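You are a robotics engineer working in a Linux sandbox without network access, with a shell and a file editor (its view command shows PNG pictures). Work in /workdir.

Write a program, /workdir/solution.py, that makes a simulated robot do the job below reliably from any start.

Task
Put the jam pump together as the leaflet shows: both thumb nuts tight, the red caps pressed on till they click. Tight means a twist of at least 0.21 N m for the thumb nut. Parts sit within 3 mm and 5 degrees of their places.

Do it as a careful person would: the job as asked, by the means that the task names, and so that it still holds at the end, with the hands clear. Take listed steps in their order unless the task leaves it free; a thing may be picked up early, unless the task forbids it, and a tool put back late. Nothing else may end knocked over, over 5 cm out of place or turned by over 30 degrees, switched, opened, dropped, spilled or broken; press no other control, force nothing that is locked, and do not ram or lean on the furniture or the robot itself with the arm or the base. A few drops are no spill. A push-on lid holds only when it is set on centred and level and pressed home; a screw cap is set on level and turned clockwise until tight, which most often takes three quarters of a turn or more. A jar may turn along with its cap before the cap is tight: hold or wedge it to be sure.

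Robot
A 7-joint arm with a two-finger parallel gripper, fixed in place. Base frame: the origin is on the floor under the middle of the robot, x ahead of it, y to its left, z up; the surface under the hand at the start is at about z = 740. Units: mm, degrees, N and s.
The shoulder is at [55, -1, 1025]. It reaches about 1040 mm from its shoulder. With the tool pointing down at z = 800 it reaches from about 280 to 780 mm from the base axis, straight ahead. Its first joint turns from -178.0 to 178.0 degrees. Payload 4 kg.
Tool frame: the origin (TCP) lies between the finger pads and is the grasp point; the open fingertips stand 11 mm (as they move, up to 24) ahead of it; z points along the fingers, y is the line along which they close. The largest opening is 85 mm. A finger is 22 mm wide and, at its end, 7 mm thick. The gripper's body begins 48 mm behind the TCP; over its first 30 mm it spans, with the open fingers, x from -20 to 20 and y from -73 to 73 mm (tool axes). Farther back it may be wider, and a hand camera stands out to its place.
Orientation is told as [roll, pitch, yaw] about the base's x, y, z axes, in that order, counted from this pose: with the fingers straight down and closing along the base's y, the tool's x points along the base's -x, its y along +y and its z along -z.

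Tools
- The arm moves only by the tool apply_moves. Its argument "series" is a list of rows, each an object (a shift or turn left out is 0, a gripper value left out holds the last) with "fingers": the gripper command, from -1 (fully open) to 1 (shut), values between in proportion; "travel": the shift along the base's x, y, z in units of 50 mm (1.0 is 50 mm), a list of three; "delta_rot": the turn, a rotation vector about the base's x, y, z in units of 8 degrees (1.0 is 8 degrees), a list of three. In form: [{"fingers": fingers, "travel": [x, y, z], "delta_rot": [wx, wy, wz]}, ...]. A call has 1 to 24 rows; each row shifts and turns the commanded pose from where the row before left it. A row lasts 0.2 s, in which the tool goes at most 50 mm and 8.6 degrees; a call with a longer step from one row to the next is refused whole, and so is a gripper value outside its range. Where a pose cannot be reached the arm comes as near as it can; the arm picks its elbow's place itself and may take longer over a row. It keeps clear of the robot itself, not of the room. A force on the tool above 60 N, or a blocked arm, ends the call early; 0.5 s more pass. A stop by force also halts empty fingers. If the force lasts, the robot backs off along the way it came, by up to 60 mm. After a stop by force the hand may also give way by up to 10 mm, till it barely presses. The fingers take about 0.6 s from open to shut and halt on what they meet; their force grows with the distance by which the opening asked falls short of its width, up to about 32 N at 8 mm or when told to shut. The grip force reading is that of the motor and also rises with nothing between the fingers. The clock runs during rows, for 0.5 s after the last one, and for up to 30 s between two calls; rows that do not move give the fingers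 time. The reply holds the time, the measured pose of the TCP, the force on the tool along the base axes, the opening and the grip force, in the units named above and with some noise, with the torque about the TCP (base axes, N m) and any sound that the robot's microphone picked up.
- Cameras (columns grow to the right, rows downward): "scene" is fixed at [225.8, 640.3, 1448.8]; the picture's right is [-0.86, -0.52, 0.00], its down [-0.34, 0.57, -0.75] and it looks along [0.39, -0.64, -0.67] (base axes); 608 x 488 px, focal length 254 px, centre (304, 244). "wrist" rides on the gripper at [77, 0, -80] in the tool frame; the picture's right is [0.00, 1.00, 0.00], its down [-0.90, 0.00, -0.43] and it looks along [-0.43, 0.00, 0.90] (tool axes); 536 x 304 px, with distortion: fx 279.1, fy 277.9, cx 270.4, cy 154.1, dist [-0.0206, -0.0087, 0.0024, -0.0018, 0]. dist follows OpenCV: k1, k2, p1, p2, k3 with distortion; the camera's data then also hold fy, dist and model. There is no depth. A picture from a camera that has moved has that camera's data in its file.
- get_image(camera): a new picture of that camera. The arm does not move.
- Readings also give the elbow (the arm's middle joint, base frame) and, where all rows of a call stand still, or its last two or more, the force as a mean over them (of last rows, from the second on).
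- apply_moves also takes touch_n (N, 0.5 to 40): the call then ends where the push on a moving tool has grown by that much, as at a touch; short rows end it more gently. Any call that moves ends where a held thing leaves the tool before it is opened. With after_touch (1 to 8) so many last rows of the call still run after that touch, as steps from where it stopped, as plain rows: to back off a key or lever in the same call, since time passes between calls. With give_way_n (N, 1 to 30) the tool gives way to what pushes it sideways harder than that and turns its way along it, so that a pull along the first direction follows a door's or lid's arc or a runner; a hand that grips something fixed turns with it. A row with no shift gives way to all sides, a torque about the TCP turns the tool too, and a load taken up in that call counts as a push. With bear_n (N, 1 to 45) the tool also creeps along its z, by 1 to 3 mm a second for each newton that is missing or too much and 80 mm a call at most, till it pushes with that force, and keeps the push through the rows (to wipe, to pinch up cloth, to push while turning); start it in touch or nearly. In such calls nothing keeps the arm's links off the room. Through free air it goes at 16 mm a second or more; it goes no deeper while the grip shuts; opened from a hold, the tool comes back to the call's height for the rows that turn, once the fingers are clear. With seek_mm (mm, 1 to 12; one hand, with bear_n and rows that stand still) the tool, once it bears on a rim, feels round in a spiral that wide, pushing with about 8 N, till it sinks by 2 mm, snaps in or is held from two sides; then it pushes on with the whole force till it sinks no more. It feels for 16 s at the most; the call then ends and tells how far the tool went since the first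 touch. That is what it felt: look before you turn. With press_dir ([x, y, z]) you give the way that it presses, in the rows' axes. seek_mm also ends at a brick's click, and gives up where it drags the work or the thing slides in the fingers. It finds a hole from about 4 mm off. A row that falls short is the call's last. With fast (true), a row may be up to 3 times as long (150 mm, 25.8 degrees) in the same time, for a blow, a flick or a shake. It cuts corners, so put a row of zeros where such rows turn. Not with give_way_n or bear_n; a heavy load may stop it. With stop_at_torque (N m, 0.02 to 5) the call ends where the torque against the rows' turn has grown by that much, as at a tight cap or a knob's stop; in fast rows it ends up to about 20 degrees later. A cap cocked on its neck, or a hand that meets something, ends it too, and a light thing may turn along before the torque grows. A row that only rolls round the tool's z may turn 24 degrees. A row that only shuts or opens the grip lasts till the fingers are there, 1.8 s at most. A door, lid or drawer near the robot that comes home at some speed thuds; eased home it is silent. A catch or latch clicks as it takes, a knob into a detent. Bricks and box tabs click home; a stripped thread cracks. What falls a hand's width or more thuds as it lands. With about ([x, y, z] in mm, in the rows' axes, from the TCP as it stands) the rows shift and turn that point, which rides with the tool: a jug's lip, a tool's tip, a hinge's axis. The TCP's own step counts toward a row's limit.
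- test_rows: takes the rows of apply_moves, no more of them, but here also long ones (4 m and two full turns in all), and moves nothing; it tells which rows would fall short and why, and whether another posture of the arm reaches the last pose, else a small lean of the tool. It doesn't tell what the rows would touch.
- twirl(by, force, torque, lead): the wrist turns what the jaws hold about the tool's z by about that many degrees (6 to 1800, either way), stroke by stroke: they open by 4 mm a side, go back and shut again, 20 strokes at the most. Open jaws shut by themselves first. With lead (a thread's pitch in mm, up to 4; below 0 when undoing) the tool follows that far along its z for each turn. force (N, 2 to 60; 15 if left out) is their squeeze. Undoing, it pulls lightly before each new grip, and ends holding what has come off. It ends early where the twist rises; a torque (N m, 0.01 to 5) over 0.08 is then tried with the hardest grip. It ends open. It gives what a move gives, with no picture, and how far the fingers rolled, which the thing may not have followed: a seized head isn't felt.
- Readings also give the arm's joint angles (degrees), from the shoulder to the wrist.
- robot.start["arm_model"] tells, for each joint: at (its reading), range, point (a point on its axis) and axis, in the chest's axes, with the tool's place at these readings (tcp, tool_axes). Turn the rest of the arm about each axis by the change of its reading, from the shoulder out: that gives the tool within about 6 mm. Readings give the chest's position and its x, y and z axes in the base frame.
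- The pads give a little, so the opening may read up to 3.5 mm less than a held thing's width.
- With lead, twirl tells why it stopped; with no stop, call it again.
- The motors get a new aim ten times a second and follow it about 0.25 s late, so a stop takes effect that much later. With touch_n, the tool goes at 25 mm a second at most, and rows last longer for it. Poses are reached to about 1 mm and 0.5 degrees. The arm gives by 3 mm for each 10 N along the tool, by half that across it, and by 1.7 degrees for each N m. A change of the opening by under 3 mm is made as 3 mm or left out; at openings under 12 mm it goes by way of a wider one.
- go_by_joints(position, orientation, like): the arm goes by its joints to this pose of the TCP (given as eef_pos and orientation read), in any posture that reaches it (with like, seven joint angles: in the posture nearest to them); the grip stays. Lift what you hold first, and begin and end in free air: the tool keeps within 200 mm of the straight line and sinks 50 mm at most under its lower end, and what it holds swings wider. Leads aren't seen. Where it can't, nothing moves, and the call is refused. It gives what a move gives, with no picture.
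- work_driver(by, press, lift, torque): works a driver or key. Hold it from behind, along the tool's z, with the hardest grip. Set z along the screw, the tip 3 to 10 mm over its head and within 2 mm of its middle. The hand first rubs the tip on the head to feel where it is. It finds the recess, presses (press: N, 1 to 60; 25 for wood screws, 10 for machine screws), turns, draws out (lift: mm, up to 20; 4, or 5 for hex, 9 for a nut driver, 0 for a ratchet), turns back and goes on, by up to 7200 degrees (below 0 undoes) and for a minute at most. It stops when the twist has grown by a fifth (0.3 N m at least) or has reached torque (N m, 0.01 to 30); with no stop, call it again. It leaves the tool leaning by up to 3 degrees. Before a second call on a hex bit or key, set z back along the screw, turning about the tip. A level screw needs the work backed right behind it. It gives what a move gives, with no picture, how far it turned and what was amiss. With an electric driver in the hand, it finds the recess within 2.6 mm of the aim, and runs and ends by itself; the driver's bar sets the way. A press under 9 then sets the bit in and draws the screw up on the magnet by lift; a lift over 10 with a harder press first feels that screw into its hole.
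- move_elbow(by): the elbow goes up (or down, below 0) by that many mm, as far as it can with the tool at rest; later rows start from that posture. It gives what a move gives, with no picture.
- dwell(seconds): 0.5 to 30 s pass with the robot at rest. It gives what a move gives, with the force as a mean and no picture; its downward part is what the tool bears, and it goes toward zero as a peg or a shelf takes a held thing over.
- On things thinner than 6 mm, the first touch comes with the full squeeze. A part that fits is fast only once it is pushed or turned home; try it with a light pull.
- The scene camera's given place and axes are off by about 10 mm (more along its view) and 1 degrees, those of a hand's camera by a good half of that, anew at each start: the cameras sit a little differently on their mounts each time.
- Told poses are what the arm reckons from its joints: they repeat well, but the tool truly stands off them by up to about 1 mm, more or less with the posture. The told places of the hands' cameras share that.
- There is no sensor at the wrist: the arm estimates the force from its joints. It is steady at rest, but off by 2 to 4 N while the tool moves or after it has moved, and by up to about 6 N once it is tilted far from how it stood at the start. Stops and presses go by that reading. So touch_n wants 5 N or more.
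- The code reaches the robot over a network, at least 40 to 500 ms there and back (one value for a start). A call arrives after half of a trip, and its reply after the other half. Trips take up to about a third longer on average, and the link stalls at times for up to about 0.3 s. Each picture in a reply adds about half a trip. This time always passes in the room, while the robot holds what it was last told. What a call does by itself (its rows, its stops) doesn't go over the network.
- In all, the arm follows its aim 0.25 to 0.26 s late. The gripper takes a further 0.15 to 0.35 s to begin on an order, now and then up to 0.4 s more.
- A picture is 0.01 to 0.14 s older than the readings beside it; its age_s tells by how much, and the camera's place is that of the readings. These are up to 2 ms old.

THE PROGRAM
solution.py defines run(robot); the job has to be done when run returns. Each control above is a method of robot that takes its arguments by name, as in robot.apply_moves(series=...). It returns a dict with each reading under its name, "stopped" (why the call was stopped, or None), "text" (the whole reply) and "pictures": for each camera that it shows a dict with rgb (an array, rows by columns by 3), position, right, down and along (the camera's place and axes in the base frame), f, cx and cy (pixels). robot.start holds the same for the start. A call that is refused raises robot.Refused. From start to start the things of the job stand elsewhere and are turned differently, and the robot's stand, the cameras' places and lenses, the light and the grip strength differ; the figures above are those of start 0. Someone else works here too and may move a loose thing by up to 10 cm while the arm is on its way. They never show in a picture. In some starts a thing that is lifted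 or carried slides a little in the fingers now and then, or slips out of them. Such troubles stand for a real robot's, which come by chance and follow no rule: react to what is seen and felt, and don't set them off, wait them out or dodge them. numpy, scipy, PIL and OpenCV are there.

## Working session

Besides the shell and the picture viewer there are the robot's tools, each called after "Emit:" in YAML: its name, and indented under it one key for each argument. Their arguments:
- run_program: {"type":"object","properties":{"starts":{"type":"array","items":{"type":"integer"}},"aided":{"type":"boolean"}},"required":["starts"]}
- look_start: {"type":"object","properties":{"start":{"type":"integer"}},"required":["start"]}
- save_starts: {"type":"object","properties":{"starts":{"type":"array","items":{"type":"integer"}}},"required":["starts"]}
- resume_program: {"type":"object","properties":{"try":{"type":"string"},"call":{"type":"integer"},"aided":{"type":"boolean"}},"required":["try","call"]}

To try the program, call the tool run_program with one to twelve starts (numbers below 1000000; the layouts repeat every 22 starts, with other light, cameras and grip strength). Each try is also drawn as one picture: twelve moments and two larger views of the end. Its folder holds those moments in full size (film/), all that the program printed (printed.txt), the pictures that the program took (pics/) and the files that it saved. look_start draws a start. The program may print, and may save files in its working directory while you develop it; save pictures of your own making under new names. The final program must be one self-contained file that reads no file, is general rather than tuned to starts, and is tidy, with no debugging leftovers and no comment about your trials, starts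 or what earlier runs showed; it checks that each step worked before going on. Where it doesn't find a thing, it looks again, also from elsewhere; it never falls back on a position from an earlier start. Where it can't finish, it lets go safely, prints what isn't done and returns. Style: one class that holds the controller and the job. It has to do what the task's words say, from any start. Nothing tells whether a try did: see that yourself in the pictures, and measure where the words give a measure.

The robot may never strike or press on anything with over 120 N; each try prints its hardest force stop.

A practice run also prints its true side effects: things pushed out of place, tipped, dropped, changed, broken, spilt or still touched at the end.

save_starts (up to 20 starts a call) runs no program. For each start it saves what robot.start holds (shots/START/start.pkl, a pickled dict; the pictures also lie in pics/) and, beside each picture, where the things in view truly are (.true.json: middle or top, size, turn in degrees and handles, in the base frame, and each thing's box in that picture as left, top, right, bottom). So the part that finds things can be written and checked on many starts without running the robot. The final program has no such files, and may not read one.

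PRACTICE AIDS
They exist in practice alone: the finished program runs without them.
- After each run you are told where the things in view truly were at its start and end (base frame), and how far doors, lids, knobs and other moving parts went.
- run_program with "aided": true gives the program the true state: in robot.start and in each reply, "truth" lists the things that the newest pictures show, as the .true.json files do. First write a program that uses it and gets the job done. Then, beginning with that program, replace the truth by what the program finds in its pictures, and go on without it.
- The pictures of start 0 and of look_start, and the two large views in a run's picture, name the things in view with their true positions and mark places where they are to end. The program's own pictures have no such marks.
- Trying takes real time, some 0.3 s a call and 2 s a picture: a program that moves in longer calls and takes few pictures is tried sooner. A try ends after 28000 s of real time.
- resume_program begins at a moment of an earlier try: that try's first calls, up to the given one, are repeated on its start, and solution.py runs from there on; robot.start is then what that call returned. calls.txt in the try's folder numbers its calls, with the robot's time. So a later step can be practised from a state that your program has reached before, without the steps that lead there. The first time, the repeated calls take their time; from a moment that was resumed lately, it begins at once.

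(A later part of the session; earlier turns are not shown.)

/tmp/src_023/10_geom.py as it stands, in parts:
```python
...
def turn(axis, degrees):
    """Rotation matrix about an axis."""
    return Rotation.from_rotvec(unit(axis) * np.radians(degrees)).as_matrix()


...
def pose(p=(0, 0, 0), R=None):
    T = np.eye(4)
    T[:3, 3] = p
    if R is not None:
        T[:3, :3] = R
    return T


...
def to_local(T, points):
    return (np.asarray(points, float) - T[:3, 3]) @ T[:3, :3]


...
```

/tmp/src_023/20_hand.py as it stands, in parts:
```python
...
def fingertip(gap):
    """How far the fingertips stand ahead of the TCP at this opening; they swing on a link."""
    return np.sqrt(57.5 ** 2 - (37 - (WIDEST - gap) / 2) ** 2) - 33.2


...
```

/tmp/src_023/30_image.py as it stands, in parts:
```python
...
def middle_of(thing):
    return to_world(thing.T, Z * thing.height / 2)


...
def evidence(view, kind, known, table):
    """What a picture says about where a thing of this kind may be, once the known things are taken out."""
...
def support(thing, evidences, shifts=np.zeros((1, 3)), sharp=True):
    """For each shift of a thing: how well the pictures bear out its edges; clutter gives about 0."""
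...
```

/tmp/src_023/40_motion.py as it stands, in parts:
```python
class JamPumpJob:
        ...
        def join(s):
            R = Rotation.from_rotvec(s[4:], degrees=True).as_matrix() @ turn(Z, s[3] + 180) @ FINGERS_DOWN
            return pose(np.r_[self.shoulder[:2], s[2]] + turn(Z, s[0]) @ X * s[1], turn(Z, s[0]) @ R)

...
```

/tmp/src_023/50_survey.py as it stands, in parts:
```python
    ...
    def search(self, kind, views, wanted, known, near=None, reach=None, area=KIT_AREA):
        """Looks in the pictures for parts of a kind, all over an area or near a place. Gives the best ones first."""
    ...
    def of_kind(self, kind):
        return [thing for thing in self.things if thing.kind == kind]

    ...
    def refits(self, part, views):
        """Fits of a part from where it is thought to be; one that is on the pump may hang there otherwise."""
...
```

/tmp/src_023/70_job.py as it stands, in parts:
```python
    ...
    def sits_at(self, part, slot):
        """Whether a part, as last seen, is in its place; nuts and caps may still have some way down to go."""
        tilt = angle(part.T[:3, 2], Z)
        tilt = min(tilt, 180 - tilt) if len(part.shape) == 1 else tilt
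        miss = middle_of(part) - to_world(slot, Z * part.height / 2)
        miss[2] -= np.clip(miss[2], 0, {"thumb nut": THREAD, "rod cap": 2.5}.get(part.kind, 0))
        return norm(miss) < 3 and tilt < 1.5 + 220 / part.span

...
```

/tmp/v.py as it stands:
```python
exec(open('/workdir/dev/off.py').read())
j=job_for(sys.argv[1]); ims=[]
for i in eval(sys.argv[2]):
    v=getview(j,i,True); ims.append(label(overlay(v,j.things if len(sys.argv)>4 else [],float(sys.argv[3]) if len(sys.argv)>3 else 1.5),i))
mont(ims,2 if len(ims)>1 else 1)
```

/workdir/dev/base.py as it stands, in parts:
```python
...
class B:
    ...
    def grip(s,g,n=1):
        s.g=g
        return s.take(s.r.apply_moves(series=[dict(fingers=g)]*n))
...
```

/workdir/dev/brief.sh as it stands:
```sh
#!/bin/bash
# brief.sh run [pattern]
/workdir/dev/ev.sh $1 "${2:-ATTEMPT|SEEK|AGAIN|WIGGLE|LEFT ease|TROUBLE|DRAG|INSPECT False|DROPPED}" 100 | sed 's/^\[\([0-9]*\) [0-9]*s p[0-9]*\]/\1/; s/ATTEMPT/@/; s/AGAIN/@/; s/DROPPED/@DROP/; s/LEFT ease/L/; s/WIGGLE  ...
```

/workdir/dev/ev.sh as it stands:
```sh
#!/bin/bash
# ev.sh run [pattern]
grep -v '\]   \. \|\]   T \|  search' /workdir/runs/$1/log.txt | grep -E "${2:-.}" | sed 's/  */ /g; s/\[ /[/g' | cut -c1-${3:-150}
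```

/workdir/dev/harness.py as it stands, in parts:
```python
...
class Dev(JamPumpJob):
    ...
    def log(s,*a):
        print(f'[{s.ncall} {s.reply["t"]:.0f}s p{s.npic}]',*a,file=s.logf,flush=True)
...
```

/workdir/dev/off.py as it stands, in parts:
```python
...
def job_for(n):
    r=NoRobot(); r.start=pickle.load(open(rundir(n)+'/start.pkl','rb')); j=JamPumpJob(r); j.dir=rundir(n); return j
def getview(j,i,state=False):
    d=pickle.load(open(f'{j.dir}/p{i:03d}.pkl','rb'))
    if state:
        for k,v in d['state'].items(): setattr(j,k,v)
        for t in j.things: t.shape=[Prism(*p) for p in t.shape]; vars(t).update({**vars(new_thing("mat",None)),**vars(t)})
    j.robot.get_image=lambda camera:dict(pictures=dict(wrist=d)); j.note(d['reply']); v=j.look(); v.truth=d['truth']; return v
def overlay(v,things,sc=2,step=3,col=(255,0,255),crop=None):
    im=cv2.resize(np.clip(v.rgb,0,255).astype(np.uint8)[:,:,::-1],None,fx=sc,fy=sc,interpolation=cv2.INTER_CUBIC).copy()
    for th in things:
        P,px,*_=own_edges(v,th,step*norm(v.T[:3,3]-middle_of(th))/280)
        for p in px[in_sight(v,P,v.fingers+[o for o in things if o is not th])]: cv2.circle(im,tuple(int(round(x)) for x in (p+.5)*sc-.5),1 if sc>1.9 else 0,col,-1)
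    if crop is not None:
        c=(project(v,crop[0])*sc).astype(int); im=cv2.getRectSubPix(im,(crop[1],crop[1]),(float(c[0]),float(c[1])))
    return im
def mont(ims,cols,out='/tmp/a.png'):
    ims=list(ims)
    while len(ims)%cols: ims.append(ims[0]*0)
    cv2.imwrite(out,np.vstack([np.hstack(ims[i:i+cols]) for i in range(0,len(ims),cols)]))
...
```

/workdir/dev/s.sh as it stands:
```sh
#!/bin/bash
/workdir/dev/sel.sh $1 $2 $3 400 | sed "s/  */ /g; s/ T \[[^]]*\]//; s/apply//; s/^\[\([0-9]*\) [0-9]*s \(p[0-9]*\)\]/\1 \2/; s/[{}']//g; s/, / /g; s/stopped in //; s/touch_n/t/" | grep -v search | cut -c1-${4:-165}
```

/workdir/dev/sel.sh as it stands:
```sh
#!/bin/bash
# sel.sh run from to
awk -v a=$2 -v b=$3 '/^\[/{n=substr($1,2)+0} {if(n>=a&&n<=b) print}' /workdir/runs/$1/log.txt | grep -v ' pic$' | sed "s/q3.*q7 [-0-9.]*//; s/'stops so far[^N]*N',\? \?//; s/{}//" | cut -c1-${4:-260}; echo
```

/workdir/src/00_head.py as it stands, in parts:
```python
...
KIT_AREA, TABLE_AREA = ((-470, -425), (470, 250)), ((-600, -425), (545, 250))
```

```bash
cd /workdir; dev/brief.sh 023_start120; dev/ev.sh 023_start120 . 170 | awk '/ATTEMPT cylinder/{f=1} f' | head -90
```

```text
212 piston 229 W2.4 114.4 s0.3 231 W3.6 113.5 s0.9 232 L 55.3 232 TROUBLE not lowered 242 W2.4 89.2 s0.0 244 W3.6 88.3 s0.3 253 TROUBLE nothing is felt where it should be
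253 piston 257 NOT piston 265 NOT piston 284 TROUBLE the part slipped out of the fingers
284 piston 308 W2.4 90.0 s-0.2 310 W3.6 89.5 s0.2 311 L 29.0 311 TROUBLE not lowered
349 clamp plate 367 W2.4 169.0 s0.9 368 L 2.6 370 L 3.8 373 W2.4 147.0 s0.1 375 W3.6 147.7 s-0.3 376 L 2.8 379 W2.4 147.4 s-0.1 381 W3.6 145.8 s1.4 382 L 10.3 383 TROUBLE not lowered 392 L 3.8 394 L 3.1 397 TROUBLE not lowered 408 L 3.5 409 TROUBLE not lowered 410 L 4.2 417 W2.4 167.9 s1.1 418 L 2.1 421 W2.4 148.7 s0.1 422 L 3.7 425 W2.4 148.3 s0.1 427 W3.6 148.0 s0.0 428 L 4.4 431 W2.4 148.6 s0.2 433 W3.6 148.5 s0.0 434 L 14.1 435 TROUBLE not lowered 437 TROUBLE the part does not go in
443 clamp plate 456 TROUBLE the part slipped out of the fingers
456 clamp plate 470 TROUBLE the fingers met something on their way in
470 clamp plate 474 NOT clamp 492 TROUBLE the part slipped out of the fingers
492 clamp plate 493 TROUBLE the arm stopped on its way: stopped in row 1: the held thing left the tool; 
820 rod cap 824 NOT rod

[120 231s p39] ATTEMPT cylinder
[124 240s p41] INSPECT True cylinde [360.79 -332.88 773.13] ax0.4 h0.0 q0.50f 
[124 240s p41] PLAN cylinder 1s cost 0.6 grip [-0. 0. 51.98] pitch 0 drop 1 span 36 q [-48. 38. -0. 105. 0. 36. 17.]
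[126 245s p42] SEEN [0. -0.5 0. ] 
[132 252s p43] GRIP 0 d [-0.57 0.07 -0. ] rot [0. 0. -0.] q [0.12] 
[135 257s p44] GRIP 3 d [0.04 -0.21 0.95] rot [-0. 0. 0.] q [0.15] 
[142 264s p46] CHECK cylinde [370.78 -442.3 819.28] ax1.1 h-135.0 q0.42L [1.04 0.16 -0.58] 
[142 264s p46] ATTEMPT cylinder
[146 274s p48] INSPECT True cylinde [429.72 -381.31 779.86] ax0.0 h0.0 q0.49L 
[146 274s p48] PLAN cylinder 0s cost 1.5 grip [-0. 0. 62.98] pitch 0 drop 1 span 36 q [-46. 44. -0. 87. 0. 49. -89.]
[148 279s p49] SEEN [0. -0.5 0. ] 
[152 284s p50] GRIP 0 d [0.48 0.3 -0. ] rot [-0. 0. -0.] q [-0.08] 
[155 289s p51] GRIP 3 d [0.23 -0.2 -0.27] rot [-0. 0. -0.] q [0.29] 
[165 301s p53] CHECK cylinde [336.32 -478.21 819.86] ax0.0 h-135.0 q0.45L [0.26 1.59 0. ] 
[165 301s p53] ATTEMPT cylinder
[169 310s p55] INSPECT True cylinde [397.73 -184.42 773.86] ax0.0 h-0.0 q0.55L 
[169 310s p55] PLAN cylinder 0s cost 0.7 grip [-0. 0. 51.98] pitch 0 drop 1 span 36 q [-29. 33. -0. 117. -0. 29. -46.]
[171 316s p56] SEEN [0. -1.5 0. ] 
[176 322s p57] GRIP 0 d [-0.44 -0.03 -0. ] rot [-0. 0. -0.] q [0.06] 
[179 328s p58] GRIP 3 d [-0.06 0.05 0.02] rot [-0. 0. 0.] q [0.13] 
[187 337s p60] CHECK cylinde [300.61 -513.31 819.86] ax0.0 h-135.0 q0.46L [0.33 1.16 0. ] 
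[187 337s p60] ATTEMPT piston
[191 345s p62] INSPECT True piston [544.73 -418.13 801.61] ax0.0 h-135.1 q0.29L 
[191 345s p62] PLAN piston 1s cost 1.4 grip [-0. 0. 86.3] pitch 0 drop 1 span 11 q [-41. 56. -0. 56. -0. 68. -34.]
[193 353s p63] SEEN [0. 0. 0.] 
[197 358s p64] GRIP 0 d [-1.19 -0.04 0.01] rot [-0. 0. -0.] q [0.17] 
[200 362s p65] GRIP 3 d [0.66 -0.08 1.39] rot [0. 0.5 0. ] q [0.23] 
[211 380s p67] LEFT 7.9 of 14.0
[212 380s p67] FEEL 0.4
[212 380s p67] CHECK piston [370.01 -442.58 853.61] ax0.0 h-135.0 q0.03L [1.25 0.23 0. ] 
[212 380s p67] ATTEMPT piston
[216 387s p69] INSPECT True piston [587.02 -375.75 801.61] ax0.0 h0.0 q0.28L 
[216 387s p69] PLAN piston 1s cost 1.4 grip [-0. 0. 86.3] pitch 0 drop 1 span 11 q [-35. 57. -0. 54. -0. 69. -40.]
[218 396s p70] SEEN [0. 0.5 0. ] 
[223 402s p71] GRIP 0 d [-0.55 -0.02 0. ] rot [-0. 0. 0.] q [0.16] 
[226 408s p72] GRIP 3 d [4.8 -0.03 24.01] rot [-0. 4.07 -0. ] q [-0.01] 
[229 416s p72] WIGGLE 2.4 at 114.4 sank 0.3
[231 422s p72] WIGGLE 3.6 at 113.5 sank 0.9
[232 423s p72] LEFT ease 55.3
[232 423s p72] TROUBLE not lowered
[236 427s p73] GRIP 3 d [8.46 -0.2 23.76] rot [-0. 4.08 -0. ] q [0.03] 
[242 438s p73] WIGGLE 2.4 at 89.2 sank 0.0
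[244 445s p73] WIGGLE 3.6 at 88.3 sank 0.3
[253 459s p75] CHECK piston [336.24 -478.32 853.61] ax0.0 h-135.0 q-0.26L [0.39 1.61 0. ] 
[253 459s p75] TROUBLE nothing is felt where it should be
[253 459s p75] ATTEMPT piston
[257 465s p77] INSPECT False piston [336.24 -478.32 853.61] ax0.0 h-135.0 q-0.26L 
[265 483s p81] INSPECT False piston [336.37 -478.4 853.61] ax0.0 h-135.0 q-0.26L 
[275 533s p86] INSPECT True piston [116.81 -508.09 748.8 ] ax96.0 h116.4 q0.17L 
[275 533s p86] PLAN piston 1s cost 19.8 grip [-67.88 0. 32.15] pitch 80 drop 8 span 11 q [-80. 58. -0. 68. 5. 69. 14.]
[277 540s p87] SEEN [0.5 0. 0. ] 
[282 546s p88] GRIP 0 d [2. 0.09 -0.57] rot [0. -0. 0.] q [-0.08] 
[284 550s p88] TROUBLE the part slipped out of the fingers
[284 550s p88] ATTEMPT piston
[294 576s p93] INSPECT True piston [118.79 -522.85 752.51] ax96.0 h-50.4 q0.11L 
[294 576s p93] PLAN piston 1s cost 11.7 grip [69.54 0. 44.61] pitch -70 drop 1 span 11 q [-96. 42. -0. 116. -80. 19. 122.]
[296 583s p94] SEEN [0. 0. 0.] 
[300 588s p95] GRIP 0 d [-0.32 0.27 -0.16] rot [0. 0. 0.] q [0.02] 
[304 597s p96] GRIP 3 d [0.58 -0.13 -1.43] rot [0. 1.18 0. ] q [0.06] 
[308 607s p96] WIGGLE 2.4 at 90.0 sank -0.2
[310 614s p96] WIGGLE 3.6 at 89.5 sank 0.2
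[311 615s p96] LEFT ease 29.0
[311 615s p96] TROUBLE not lowered
[315 619s p97] GRIP 3 d [0.08 -0.21 -0.02] rot [0. 0.02 -0. ] q [0.01] 
[327 640s p99] LEFT 8.7 of 14.0
[328 641s p99] FEEL 0.2
[328 641s p99] CHECK piston [336.32 -478.21 853.61] ax0.0 h-135.0 q-0.09L [0.26 1.59 0. ] 
[328 641s p99] ATTEMPT piston
[332 648s p101] INSPECT True piston [629.85 -332.97 801.61] ax0.0 h-135.1 q0.33L 
[332 648s p101] PLAN piston 0s cost 1.4 grip [-0. 0. 86.3] pitch 0 drop 1 span 11 q [-30. 59. -0. 49. -0. 72. -30.]
[334 656s p102] SEEN [-0.5 0. 0. ] 
[339 661s p103] GRIP 0 d [-0.7 0.07 -0. ] rot [-0. -0. -0.] q [0.19] 
[342 667s p104] GRIP 3 d [0.47 -0.05 1.43] rot [0. 0.34 0. ] q [0.18] 
[349 677s p106] CHECK piston [300.35 -513.13 853.61] ax0.0 h-135.0 q0.06L [0.38 0.85 0. ] 
[349 677s p106] ATTEMPT clamp plate
[353 683s p108] INSPECT True clamp p [454.42 -631.44 758.36] ax0.0 h40.5 q0.52L 
[353 683s p108] PLAN clamp plate 0s cost 4.2 grip [0.87 -0.26 18.16] pitch -10 drop 1 span 48 q [-54. 77. -0. 21. 10. 79. 92.]
[355 694s p109] SEEN [0.5 0.5 0. ] 
[359 699s p110] GRIP 0 d [0.96 -0.37 -0.17] rot [-0. -0. -0.] q [0.09] 
[362 704s p111] GRIP 3 d [-0.06 -0.07 0.05] rot [-0. -0.15 -0. ] q [0.09] 
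[367 713s p111] WIGGLE 2.4 at 169.0 sank 0.9
[368 715s p111] LEFT ease 2.6
[369 720s p111] ledge 2.2 at 149.0 sank 0.1
[370 721s p111] LEFT ease 3.8
[371 721s p112] GRIP 3 d [-0.04 0.03 0.13] rot [0. 0.5 0. ] q [0.03] 
[373 728s p112] WIGGLE 2.4 at 147.0 sank 0.1
[375 735s p112] WIGGLE 3.6 at 147.7 sank -0.3
[376 736s p112] LEFT ease 2.8
[377 741s p112] ledge 2.2 at 147.0 sank 0.1
[379 748s p112] WIGGLE 2.4 at 147.4 sank -0.1
```

```bash
cd /workdir; grep -v '\]   \. ' runs/023_start113/log.txt | sed 's/  */ /g' | cut -c1-330 | tail -32
```

```text
[31 83s p13] T thumb n [ 161.99 -614.52 756.36] ax0.0 h-0.0 q0.53L
[31 83s p13] T cylinde [ 541.38 -288.57 780.86] ax0.0 h0.0 q0.55L
[31 83s p13] T cylinde [ 678.92 -415.05 774.86] ax0.0 h-0.0 q0.41L
[31 83s p13] T cylinde [ 382.54 -301.67 758.11] ax90.0 h144.0 q0.28L
[31 83s p13] PLAN thumb nut 1s cost 0.8 grip [-0. 0. 29.06] pitch 0 drop 0 span 29 q [ -70. 63. -0. 51. -0. 66. -110.]
[31 83s p13] ATTEMPT seat plate
[35 106s p15] search seat pl [ 438.94 -515.32 759.36] ax0.0 h46.5 q0.82L | seat pl [ 423.21 -499.19 784.4 ] ax86.5 h46.4 q0.19f
[35 106s p15] INSPECT True seat pl [ 438.94 -515.32 759.36] ax0.0 h-133.5 q0.83L 
[35 106s p15] PLAN seat plate 0s cost 4.1 grip [-0.87 0. 22.5 ] pitch 10 drop 3 span 52 q [-59. 62. -0. 55. -11. 66. 110.]
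[37 115s p16] SEEN [-0.5 0. 0. ] 
[41 120s p17] GRIP 0 d [-0.2 -0.07 -0.04] rot [-0. -0. 0.] q [0.32] 
[44 124s p18] GRIP 3 d [ 0.36 -0.04 -0.66] rot [-0. -0.17 -0. ] q [0.43] 
[48 133s p18] ledge 2.2 at 137.5 sank 0.7
[50 134s p19] GRIP 3 d [ 0.05 -0. -0.02] rot [ 0. 0.05 -0. ] q [0.4] 
[51 135s p19] LEFT ease 1.9
[52 140s p19] ledge 2.2 at 123.1 sank 2.9
[54 141s p20] GRIP 3 d [ 0.01 0.01 -0.03] rot [-0. -0.1 -0. ] q [0.42] 
[60 152s p22] CHECK seat pl [ 371.78 -443.35 791.36] ax0.0 h-135.1 q0.74L [0.22 0.78 0. ] 
[60 152s p22] ATTEMPT check valve
[64 159s p24] search check v [ 277.69 -452.46 751.56] ax90.0 h-158.0 q0.33L
[64 159s p24] INSPECT True check v [ 277.69 -452.45 751.56] ax90.0 h-157.9 q0.33L 
[64 159s p24] PLAN check valve 1s cost 16.4 grip [10.88 0. 43.85] pitch -30 drop 10.5 span 22 q [-96. 68. -0. 78. -51. 79. 150.]
[66 165s p25] SEEN [0. 0. 0.] 
[71 171s p26] GRIP 0 d [-0.05 0.03 -0.08] rot [-0. -0. -0.] q [0.12] 
[74 178s p27] GRIP 3 d [0.02 0.03 0.06] rot [ 0. -0. 0.] q [0.11] 
[83 189s p29] CHECK check v [ 407.4 -407.49 784.21] ax0.0 h-135.0 q0.22L [-0.32 0.6 0. ] 
[83 189s p29] ATTEMPT check valve
[87 199s p31] search check v [ 623.61 -151.98 754.21] ax0.0 h0.0 q0.02L
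[87 199s p31] INSPECT False check v [ 623.63 -151.57 754.21] ax0.0 h0.0 q0.40L 
[93 206s p34] search check v [629.51 -75.46 752.56] ax90.0 h-95.2 q-0.13L
[103 221s p39] search 
[139 259s p57] search check v [629.68 -74.99 751.56] ax90.0 h-95.3 q-0.19L
```

```bash
cd /workdir; python3 /tmp/v.py 023_start113 "[29,30,31,32,33,44]" 1.2; cp /tmp/a.png /tmp/b.png; python3 /tmp/v.py 023_start120 "[64,70,71,72,73,74]" 1.2 o;  dev/s.sh 023_start120 218 250 200
```

```text
218 p70 SEEN [0. 0.5 0. ] 
219 p70 .  4 t: 8.0 [586.4 -376.2 831.6] [0.1 -0.1 104.9] F [-0.3 1.5 2.3] gap 30.7 0.0 
220 p70 .  1 [586.4 -376.4 831.2] [0.0 0.0 104.9] F [-0.14 1.5 2.17] gap 30.7 0.0 
221 p70 .  1 [587.2 -375.7 830.9] [0.0 0.0 104.9] F [ 0.1 -0.1 0.9] gap 30.7 0.0 
222 p70 .  1 [587.2 -375.7 830.9] [0.0 0.0 104.9] F [ 0.08 -0.13 1.02] gap 12.2 26.9 
223 p71 GRIP 0 d [-0.55 -0.02 0. ] rot [-0. 0. 0.] q [0.16] 
224 p71 .  5 t: 18 [587.3 -375.6 856.9] [0.0 0.0 104.9] F [-1.1 1.7 0.7] gap 12.2 27.3 
225 p71 .  15 [335.2 -477.5 954.3] [0.1 0.0 74.7] F [1.1 1.2 0.7] gap 12.2 27.2 
226 p72 GRIP 3 d [ 4.8 -0.03 24.01] rot [-0. 4.07 -0. ] q [-0.01] 
227 p72 .  1 [335.1 -481.9 968.6] [0.1 -4.1 74.8] F [-1.2 1.2 0. ] gap 12.2 27.2 
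228 p72 .  13 t: 7.0 [334.8 -481.9 963.7] [0.2 -4.1 74.8] F [0.6 2. 1.7] gap 12.2 26.7 row 3: "TOUCH"
229 p72 .  24 [335.2 -482.2 963.4] [0.1 -4.1 74.8] F [-0.1 0.4 1.2] gap 12.2 26.4 
229 p72 WIGGLE 2.4 at 114.4 sank 0.3
230 p72 .  11 t: 7.0 [335.6 -482.2 963.4] [0.0 -4.3 74.8] F [1.4 2. 0.6] gap 12.2 26.9 row 3: "TOUCH"
231 p72 .  24 [335.0 -482.1 962.5] [0.0 -4.2 74.8] F [0. 0.1 2.1] gap 12.2 27.6 
231 p72 WIGGLE 3.6 at 113.5 sank 0.9
232 p72 .  11 t: 7.0 [335.7 -483.2 962.9] [-0.1 -4.0 74.8] F [0.2 2.2 2. ] gap 12.2 27.0 row 3: "TOUCH"
232 p72 LEFT ease 55.3
232 p72 TROUBLE not lowered
233 p72 .  6 t: 18 [334.9 -482.7 988.0] [0.1 -4.6 74.8] F [-1.3 2.1 -0.7] gap 12.2 26.6 
234 p72 .  1 t: 18 [335.0 -482.5 987.5] [0.1 -4.6 74.8] F [-1.3 2.06 -0.71] gap 12.2 26.7 
235 p72 .  2 [335.3 -482.5 978.9] [0.1 -4.6 74.8] F [-1.2 0.8 -0.2] gap 12.2 26.9 
236 p73 GRIP 3 d [ 8.46 -0.2 23.76] rot [-0. 4.08 -0. ] q [0.03] 
237 p73 .  1 [334.0 -485.4 993.4] [0.1 -8.4 75.0] F [-0.4 0.7 0.4] gap 12.2 26.4 
238 p73 .  1 [333.1 -485.5 992.6] [0.0 -8.5 74.9] F [-0.2 1.2 0.5] gap 12.2 26.9 
239 p73 .  1 [333.1 -485.5 992.6] [0.0 -8.5 74.9] F [-0.2 1.2 0.6] gap 12.2 26.9 
240 p73 .  1 [333.1 -487.4 993.3] [0.0 -8.5 74.9] F [-0.3 2. 0.7] gap 12.2 26.8 
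241 p73 .  13 t: 7.0 [333.1 -487.2 962.4] [0.0 -8.5 74.9] F [2.1 0.7 1.9] gap 12.2 26.3 row 8: "TOUCH"
242 p73 .  24 [333.3 -486.3 962.4] [-0.1 -8.5 74.9] F [2.5 0.9 1.3] gap 12.2 26.7 
242 p73 WIGGLE 2.4 at 89.2 sank 0.0
243 p73 .  6 t: 7.0 [333.8 -487.4 961.8] [0.0 -8.4 74.9] F [-0.6 -0.1 1.5] gap 12.2 27.2 row 2: "TOUCH"
244 p73 .  24 [333.1 -486.4 961.5] [-0.1 -8.5 74.9] F [-0.6 0.8 1.9] gap 12.2 27.2 
244 p73 WIGGLE 3.6 at 88.3 sank 0.3
245 p73 .  6 t: 7.0 [332.8 -486.9 933.1] [0.2 -8.6 74.9] F [-1.2 2. 1.4] gap 12.2 26.9 
246 p73 .  1 [333.0 -487.0 933.0] [-0.2 -8.4 75.0] F [-0.86 2.5 0.69] gap 21.1 0.1 heard: thud
247 p73 .  3 [331.2 -492.3 973.1] [-0.2 -8.4 75.0] F [-0.4 2.2 1.2] gap 21.1 0.0 
249 p74 .  14 [329.2 -408.7 968.2] [27.6 11.7 172.7] F [ 0.5 -1.9 3.1] gap 21.1 0.0 
```

View /tmp/b.png

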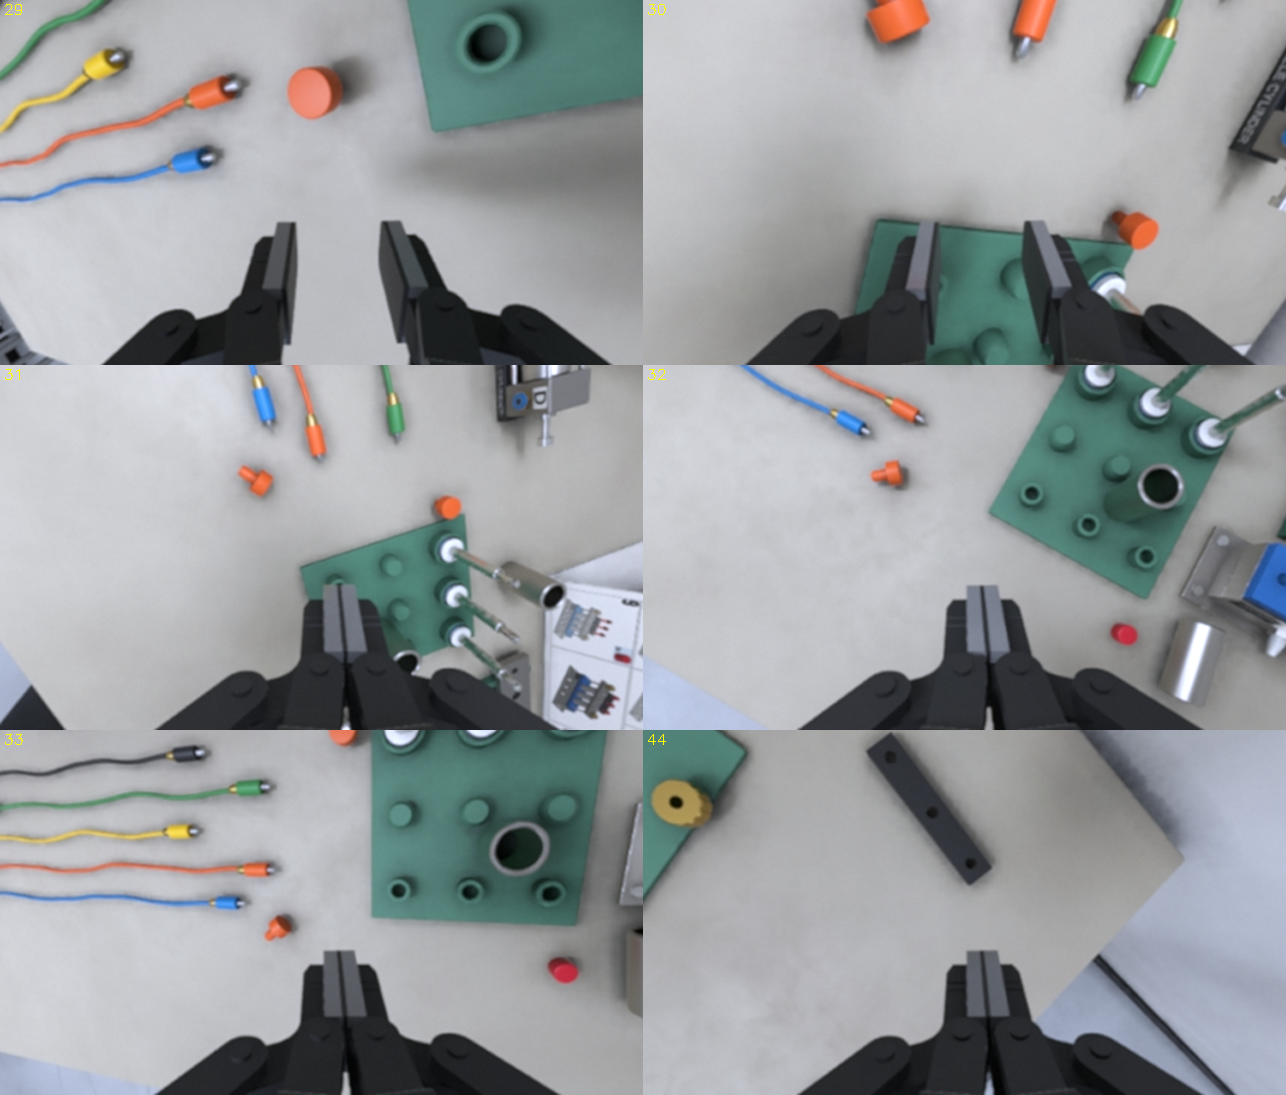

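View /tmp/a.png

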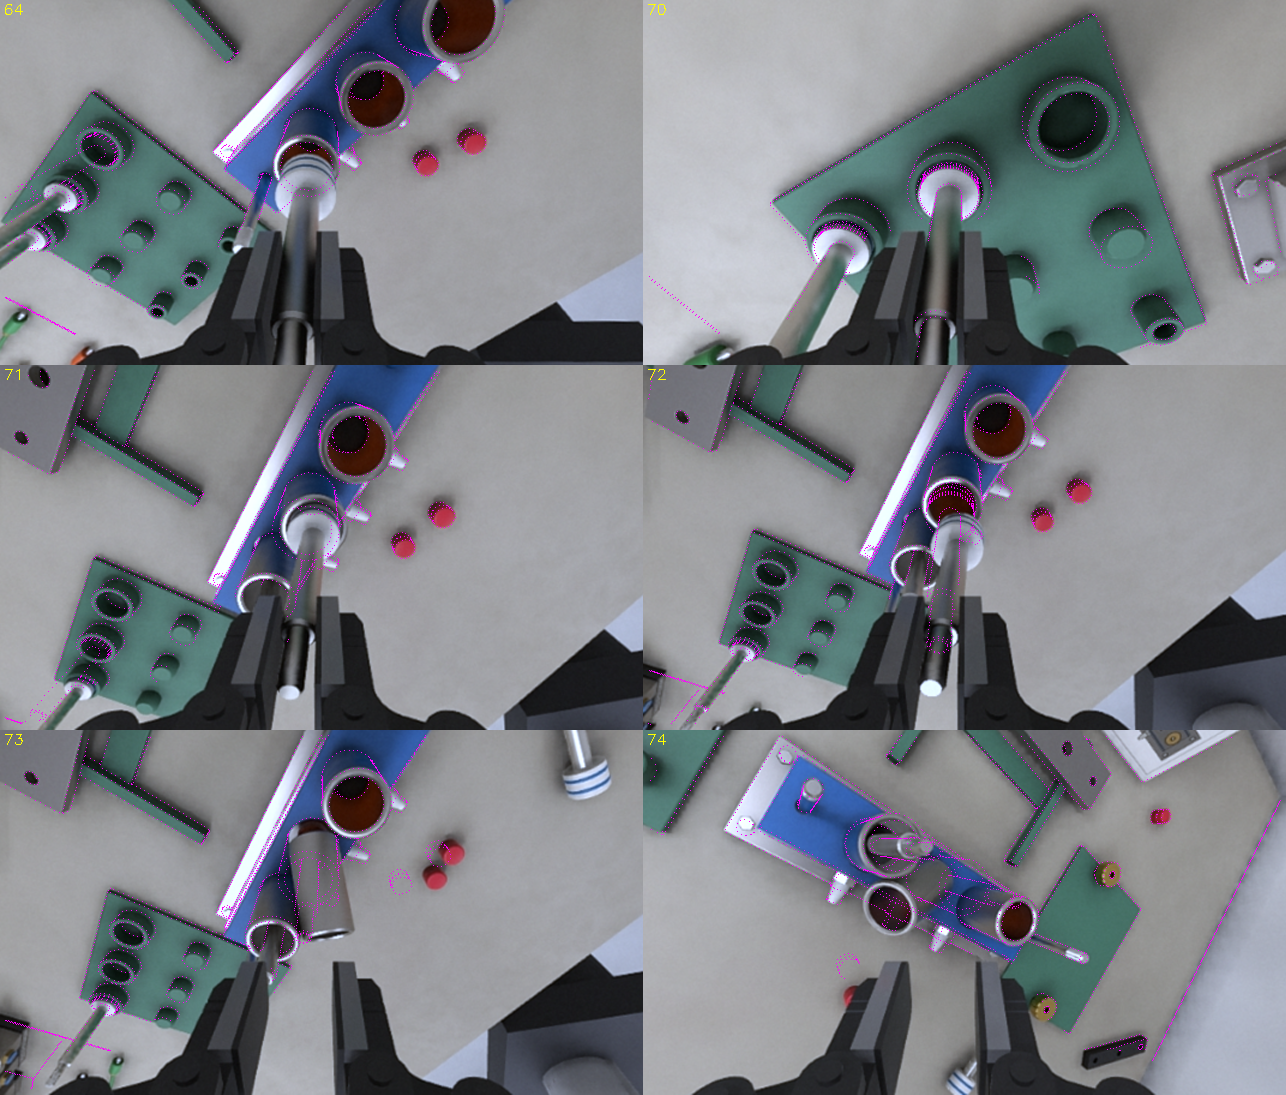

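```bash
cd /workdir; cat dev/grip.py dev/pg.sh; cat > /tmp/q.py <<'E'
exec(open('/workdir/dev/off.py').read())
j=job_for('023_start120')
v=getview(j,71,True); part=j.held; g0=part.grip.copy(); v2=getview(j,72); j.tool=v.tool
print(g0, j.gap, fingertip(j.gap))
for name,w in (('71',v),('72',v2)):
    e=evidence(w,'piston',[],j.table); e.doubt-=e.doubt.min()
    print(name)
    piv=Z*(fingertip(12)-6)
    for deg in range(-12,13,2):
        row=[]
        part.T=w.tool@pose(piv,turn(Y,deg))@pose(-piv)@g0
        sh=np.array([(a,0,d) for d in range(0,36,2) for a in (-2,-1,0,1,2)])@w.tool[:3,:3].T
        q=support(part,[e],sh,sharp=False).reshape(-1,5).max(1)
        print(f'{deg:4d}',' '.join(f'{100*x:3.0f}' for x in q))
ims=[]
for w in (v,v2):
    part.T=w.tool@g0
    ims.append(overlay(w,[],4)[300:1216,850:1300]); ims.append(overlay(w,[part],4)[300:1216,850:1300])
mont(ims,4)
E
python3 /tmp/q.py
```

```text
exec(open('/workdir/dev/off.py').read())
k,n=map(int,sys.argv[2].split('/')); exec(sys.argv[3]); c=0
for run in sorted(r.split('/')[-1] for r in [r for r in glob.glob('/workdir/runs/01[3-9]_*') if not r.endswith('014_start2')]+glob.glob('/workdir/runs/02[02-9]*')):
    j=None
    for l in open(rundir(run)+'/log.txt'):
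        m=re.match(r'\[\d+ \d+s p(\d+)\] GRIP 3 .*ERR',l)
        if not m: continue
        c+=1
        if c%n!=k: continue
        j=j or job_for(run); i=int(m[1])-1
        d=pickle.load(open(f'{j.dir}/p{i:03d}.pkl','rb'))
        if not re.search(sys.argv[1],d['state']['held'].kind) or run<'016' and d['state']['held'].kind=='thumb nut': continue
        v=getview(j,i,True); p=j.held
        for t in j.things:
            if t.kind in SHAPES: t.shape=SHAPES[t.kind]
        p.T=j.tool@p.grip; t=min([t for t in v.truth if t['name']==p.kind],key=lambda t:norm(t['centre']-middle_of(p)))
        def err():
            a=angle(p.T[:3,2],Z); b=t['tilt']
            if len(p.shape)==1: a,b=min(a,180-a),min(b,180-b)
            return np.r_[middle_of(p)-t['centre'],a-b]
        if norm(err()[:3])>30: continue
        e0=err(); j.travel=lambda T:None; j.look=lambda:v; j.carry(p,p.T); del j.look; e1=err()
        print(run[1:3]+'_'+run[9:],i,p.kind[:5].replace(' ',''),*np.round(np.r_[e0,e1],1),flush=True)
#!/bin/bash
export OMP_NUM_THREADS=1 OPENBLAS_NUM_THREADS=1
cd /workdir; python3 dev/grip.py "$1" 0/2 "${2:-pass}" > /tmp/o0 2>&1 & python3 dev/grip.py "$1" 1/2 "${2:-pass}" > /tmp/o1 2>&1; wait
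cat /tmp/o0 /tmp/o1 | sort -k3,3 -k1,2 | awk 'function b(x,y,z,t){return (x*x+y*y>3.2||z*z>4||t*t>7)} NF!=11{print;next} {n[$3]++; a=b($4,$5,$6,$7); c=b($8,$9,$10,$11); A[$3]+=a; C[$3]+=c; if(a||c) print $0,(c?(a?"STILL":"WORSE"):"fixed")} END{for(k in n) printf "%s %d/%d->%d; ",k,n[k],A[k],C[k]; print ""}'
[[-1.    0.   -0.   -0.55]
 [ 0.    1.   -0.   -0.02]
 [ 0.   -0.   -1.   85.54]
 [ 0.    0.    0.    1.  ]] 12.2 24.29686947999864
71
 -12 -25 -24 -24 -23 -25 -22 -20 -16 -23 -24 -20 -14  -4   1  11  15  17  16
 -10 -29 -32 -35 -35 -33 -28 -11 -13 -15 -14  -6  -3   1   6  10  15  24  23
  -8 -36 -39 -36 -29 -24 -21 -13   3  -1  -5   1   4   5   8  18  22  33  43
  -6 -39 -33 -29 -23 -19 -11  -8   8  17  13   7   9  15  20  30  40  44  52
  -4 -30 -25 -22 -16  -8  -2   3   5  23  28  26  21  30  36  39  50  56  58
  -2 -21 -16  -9  -3   3   7  12  16  22  46  43  34  43  49  51  53  58  60
   0  -6  -2   6  11  14  18  22  31  34  48  67  57  55  59  58  57  58  59
   2   8  11  15  18  26  31  33  39  47  51  67  76  69  60  62  61  59  58
   4  19  18  24  31  37  44  45  51  52  56  58  76  81  77  64  63  59  56
   6  24  26  33  42  48  54  54  53  53  55  58  59  73  77  70  58  57  50
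   8  33  36  42  48  52  51  56  58  55  55  55  56  58  64  71  55  50  44
  10  39  42  43  43  50  51  52  58  58  56  51  51  51  51  59  56  42  42
  12  38  44  46  45  47  49  51  54  56  51  48  45  43  43  46  50  37  32
72
 -12 -30 -26 -22 -17 -16  -5  10   8   5   2   8  16  21  27  42  49  49  47
 -10 -28 -26 -19 -16 -10  -9   8  19  20  16  17  20  27  30  36  40  46  54
  -8 -25 -23 -18 -12  -8  -3   2  22  31  30  23  21  25  30  35  36  39  45
  -6 -21 -16 -13 -11  -5   5  11  18  35  44  39  28  28  31  30  31  35  36
  -4 -11 -10  -7  -0   5  10  18  20  26  46  46  42  33  30  31  28  29  29
  -2  -4   0   7  10  12  14  17  23  24  29  42  44  41  30  29  23  15  12
   0  10  11  13  15  16  19  19  20  23  24  27  32  39  30  17  12   3  -0
   2  15  14  15  16  19  19  19  19  19  18  22  19  22  24   8   2  -3  -9
   4  14  16  14  15  18  18  19  17  15  14  12  14  10  12   9  -7  -8  -5
   6  14  15  15  16  15  14  15  13   9   8   4   4  11   7   7   4   3   5
   8  15  12  15  15  13  12  13  10   3   0   5  10  11  23  13  11  16  19
  10  13  11  14  17  13   6   5   4   5   5   9  17  18  32  33  25  32  32
  12  14  14  11  13  10   7   8  10  10  13  18  26  37  38  48  40  38  41
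```

View /tmp/a.png

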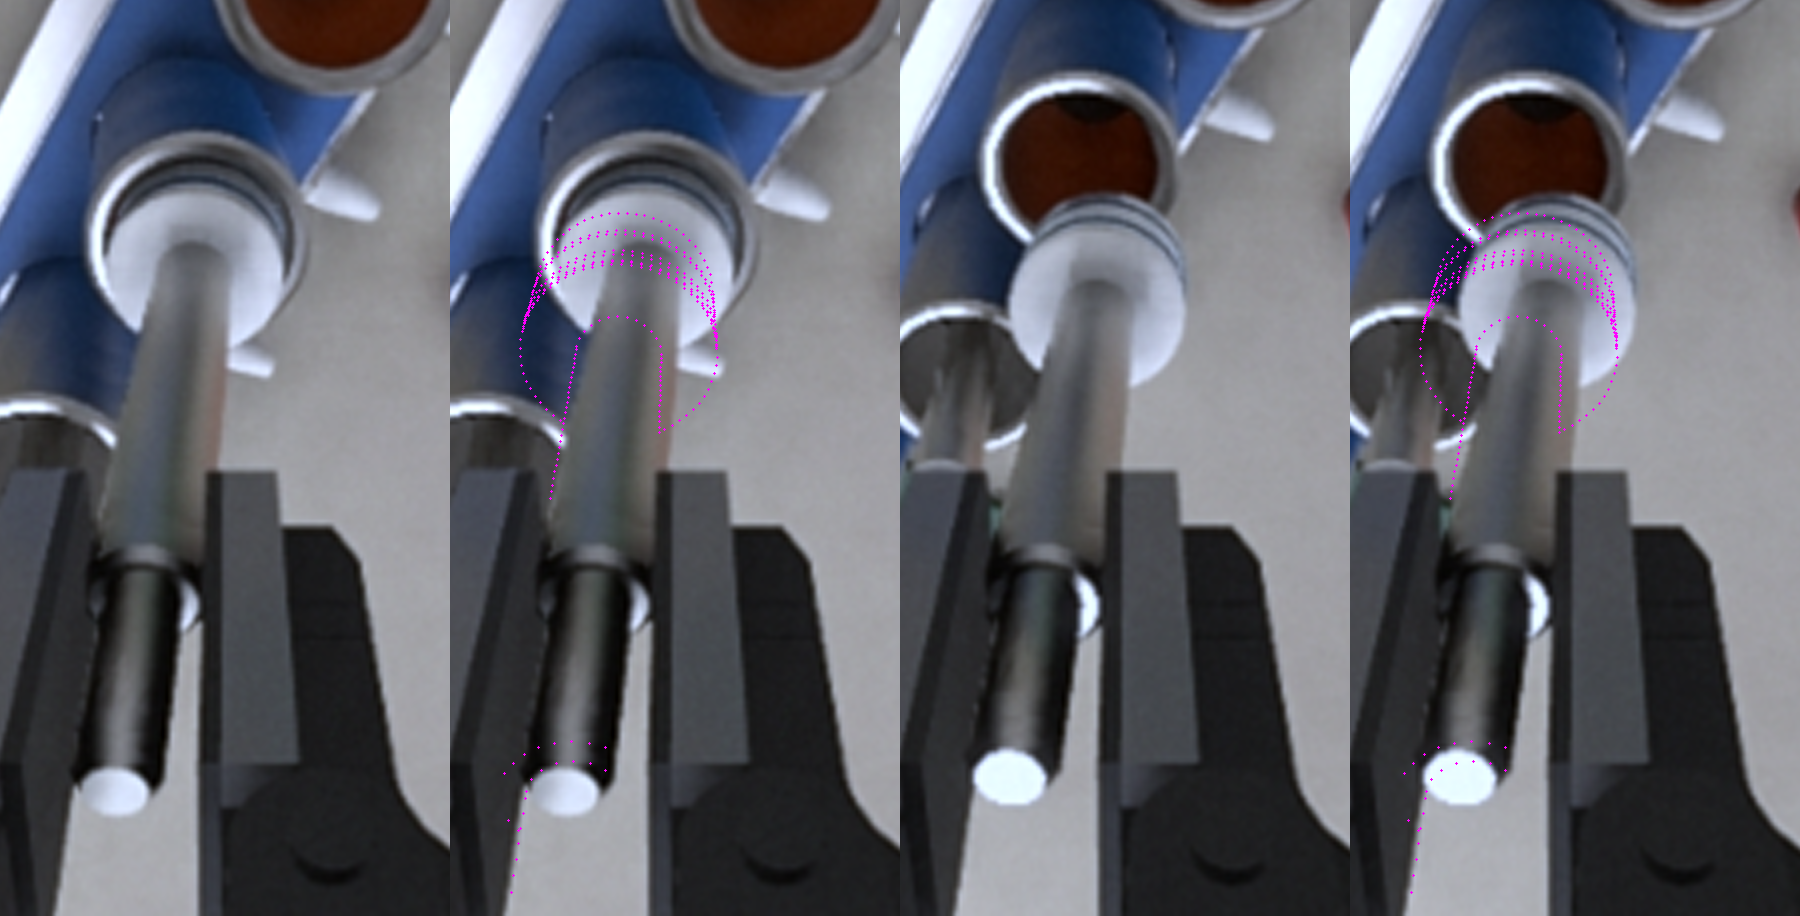

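```bash
cd /workdir; export OMP_NUM_THREADS=1; awk '{k=$2" "$3" "$4; n[k]++} END{for(k in n) print k,n[k]}' /tmp/mc1.txt | sort; cat > /tmp/q.py <<'E'
exec(open('/workdir/dev/off.py').read())
def unmask(j):
    for t in j.of_kind('next station'): t.shape=t.shape[:2]
def show(j,r): return [(to_local(j.station,middle_of(p)).round().astype(int).tolist(),float(round(p.quality,2))) for p in r]
j=job_for('023_start113')
for ids in ([31,32,33],range(34,39),range(39,57)):
    getview(j,33,True); V=[getview(j,i) for i in ids]; unmask(j)
    for kind in ('check valve','rod cap','thumb nut'):
        print(kind,show(j,j.search(kind,V,1,j.things,area=TABLE_AREA)[:4]),flush=True)
getview(j,33,True); V=[getview(j,i) for i in (29,30)]; unmask(j)
for kind in ('check valve','rod cap','thumb nut'):
    print('close',kind,show(j,j.search(kind,V,1,j.things,area=TABLE_AREA)[:4]),flush=True)
for s in range(100,112):
    j=job_for(f'022_start{s}')
    n=int(re.search(r'p(\d+)\] SURVEY',open(j.dir+'/log.txt').read())[1])
    getview(j,n,True); V=[getview(j,i) for i in range(1,6)]; unmask(j)
    print(s,[(kind[:5],show(j,j.search(kind,V,1,j.things,area=((-700,-300),(-400,200)))[:1])) for kind in ('check valve','rod cap','thumb nut','cylinder')],flush=True)
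E
python3 /tmp/q.py > /tmp/o0 2>&1 &
cat > /tmp/q2.py <<'E'
exec(open('/workdir/dev/off.py').read())
for run in ['023_start120']+[f'022_start{s}' for s in range(100,112)]:
    j=job_for(run)
    for m in re.finditer(r'p(\d+)\] CHECK piston',open(j.dir+'/log.txt').read()):
        n=int(m[1]); V=[getview(j,n-2,True),getview(j,n-1,True)]; j.body=j.of_kind('body')[0]
        out=[]
        for c in sorted(j.of_kind('cylinder'),key=lambda c:to_local(j.body.T,c.T[:3,3])[0]):
            slot=pose(np.r_[c.T[:2,3],j.table+46])
            b=max(j.refits(c,V),key=lambda s:s.quality); out.append(f'{b.quality:5.2f}{"" if j.sits_at(b,slot) else "!"}')
        print(run,n,*out,flush=True)
E
python3 /tmp/q2.py > /tmp/o1 2>&1; wait; cat /tmp/o0 /tmp/o1
```

```text
check_valve 0 NONE 4
check_valve 0 detour 1
check_valve 0 direct 135
check_valve 180 NONE 4
check_valve 180 detour 77
check_valve 90 NONE 13
check_valve 90 detour 31
check_valve 90 direct 31
cylinder 0 direct 136
cylinder 180 direct 66
cylinder 90 detour 2
cylinder 90 direct 48
piston 96 NONE 6
piston 96 detour 51
piston 96 direct 47
rod_cap 0 NONE 1
rod_cap 0 direct 172
rod_cap 180 NONE 2
rod_cap 180 detour 81
rod_cap 90 NONE 3
rod_cap 90 detour 10
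rod_cap 90 direct 70
thumb_nut 0 direct 137
thumb_nut 180 NONE 1
thumb_nut 180 detour 84
thumb_nut 90 NONE 2
thumb_nut 90 detour 4
thumb_nut 90 direct 86
yoke_bar 0 NONE 18
yoke_bar 0 direct 765
check valve [([-442, -177, 11], 0.27), ([-460, -104, 11], -0.02), ([-525, -101, 11], -0.06)]
rod cap []
thumb nut [([-543, -72, 15], 0.25), ([-585, -63, 21], 0.11), ([-613, -79, 21], 0.01), ([-614, -62, 17], -0.11)]
check valve [([-443, -177, 11], 0.13), ([-461, -104, 11], -0.02), ([-612, -118, 15], -0.16)]
rod cap []
thumb nut [([-577, -60, 19], 0.14), ([-550, -71, 16], 0.09), ([-619, -60, 13], -0.06), ([-617, -80, 15], -0.07)]
check valve [([-442, -178, 11], 0.3), ([-459, -118, 17], 0.02), ([-502, -122, 11], -0.15), ([-611, -107, 14], -0.24)]
rod cap []
thumb nut [([-552, -69, 15], 0.02), ([-597, -56, 14], 0.0), ([-611, -77, 17], -0.04), ([-564, -53, 21], -0.07)]
close check valve [([-384, -127, 14], 0.03), ([-599, -92, 11], -0.01), ([-597, -113, 11], -0.02), ([-578, -110, 11], -0.03)]
close rod cap []
close thumb nut [([-608, -86, 21], -0.03), ([-618, -67, 16], -0.1), ([-583, -87, 16], -0.1), ([-552, -75, 12], -0.13)]
100 [('check', [([-462, -120, 9], 0.04)]), ('rod c', []), ('thumb', [([-543, -70, 18], 0.26)]), ('cylin', [([-612, -24, 24], 0.18)])]
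101 [('check', [([-461, -119, 11], -0.01)]), ('rod c', []), ('thumb', [([-550, -64, 15], 0.12)]), ('cylin', [([-615, -57, 24], 0.25)])]
102 [('check', [([-457, -120, 12], 0.02)]), ('rod c', []), ('thumb', [([-616, -78, 17], 0.15)]), ('cylin', [([-601, -24, 18], 0.28)])]
103 [('check', [([-461, -105, 11], 0.01)]), ('rod c', []), ('thumb', [([-546, -71, 21], 0.07)]), ('cylin', [([-608, -23, 24], 0.21)])]
104 [('check', [([-456, -120, 15], 0.01)]), ('rod c', []), ('thumb', [([-615, -78, 16], 0.14)]), ('cylin', [([-562, -27, 24], 0.23)])]
105 [('check', [([-622, -115, 14], -0.01)]), ('rod c', []), ('thumb', [([-620, -77, 17], 0.13)]), ('cylin', [([-594, -21, 35], 0.26)])]
106 [('check', [([-456, -120, 13], -0.01)]), ('rod c', []), ('thumb', [([-611, -63, 14], 0.2)]), ('cylin', [([-616, -27, 30], 0.2)])]
107 [('check', [([-419, -173, 14], -0.02)]), ('rod c', []), ('thumb', [([-543, -68, 21], 0.14)]), ('cylin', [([-568, -27, 24], 0.23)])]
108 [('check', [([-462, -120, 11], -0.05)]), ('rod c', []), ('thumb', [([-554, -70, 15], 0.17)]), ('cylin', [([-589, -27, 24], 0.23)])]
109 [('check', [([-461, -104, 11], 0.03)]), ('rod c', []), ('thumb', [([-628, -53, 17], 0.05)]), ('cylin', [([-591, 20, 69], 0.25)])]
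110 [('check', [([-456, -106, 19], 0.04)]), ('rod c', []), ('thumb', [([-546, -70, 21], 0.04)]), ('cylin', [([-600, 18, 63], 0.27)])]
111 [('check', [([-459, -101, 10], -0.07)]), ('rod c', []), ('thumb', [([-552, -69, 13], 0.18)]), ('cylin', [([-594, 16, 49], 0.37)])]
023_start120 67  0.26  0.41  0.52
023_start120 75  0.31 -0.26!  0.45
023_start120 99 -0.00 -0.19  0.18
023_start120 106  0.18 -0.21!  0.21
022_start100 67  0.26  0.46  0.43
022_start100 74  0.30  0.26  0.53
022_start100 81  0.30  0.19  0.27
022_start101 74  0.35  0.29  0.45
022_start101 81  0.26  0.28  0.25
022_start101 88  0.21  0.19  0.31
022_start102 72  0.29  0.31  0.36
022_start102 79  0.24  0.26  0.38
022_start102 86  0.43  0.27  0.29
022_start103 67  0.28  0.41  0.44
022_start103 74  0.22  0.26  0.44
022_start103 81  0.22  0.19  0.27
022_start104 74  0.30  0.36  0.54
022_start104 81  0.31  0.28  0.42
022_start104 88  0.42  0.22  0.26
022_start105 67  0.46  0.56  0.49
022_start105 74  0.22  0.23  0.49
022_start105 81  0.34  0.16  0.26
022_start106 69  0.34  0.39  0.46
022_start106 76  0.34  0.27  0.49
022_start106 83  0.42  0.14  0.31
022_start107 79  0.29  0.39  0.37
022_start107 86  0.40  0.29  0.38
022_start107 93  0.39  0.30  0.34
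022_start108 67  0.27  0.45  0.51
022_start108 74  0.33  0.22  0.51
022_start108 81  0.41  0.31  0.35
022_start109 77  0.33  0.42  0.50
022_start109 84  0.34  0.26  0.47
022_start109 91  0.36  0.15  0.26
022_start110 67  0.28  0.40  0.51
022_start110 74  0.23  0.22  0.53
022_start110 81  0.06  0.19  0.24
022_start111 72  0.28  0.37  0.40
022_start111 79  0.20  0.23  0.39
022_start111 86  0.20  0.21  0.32
```

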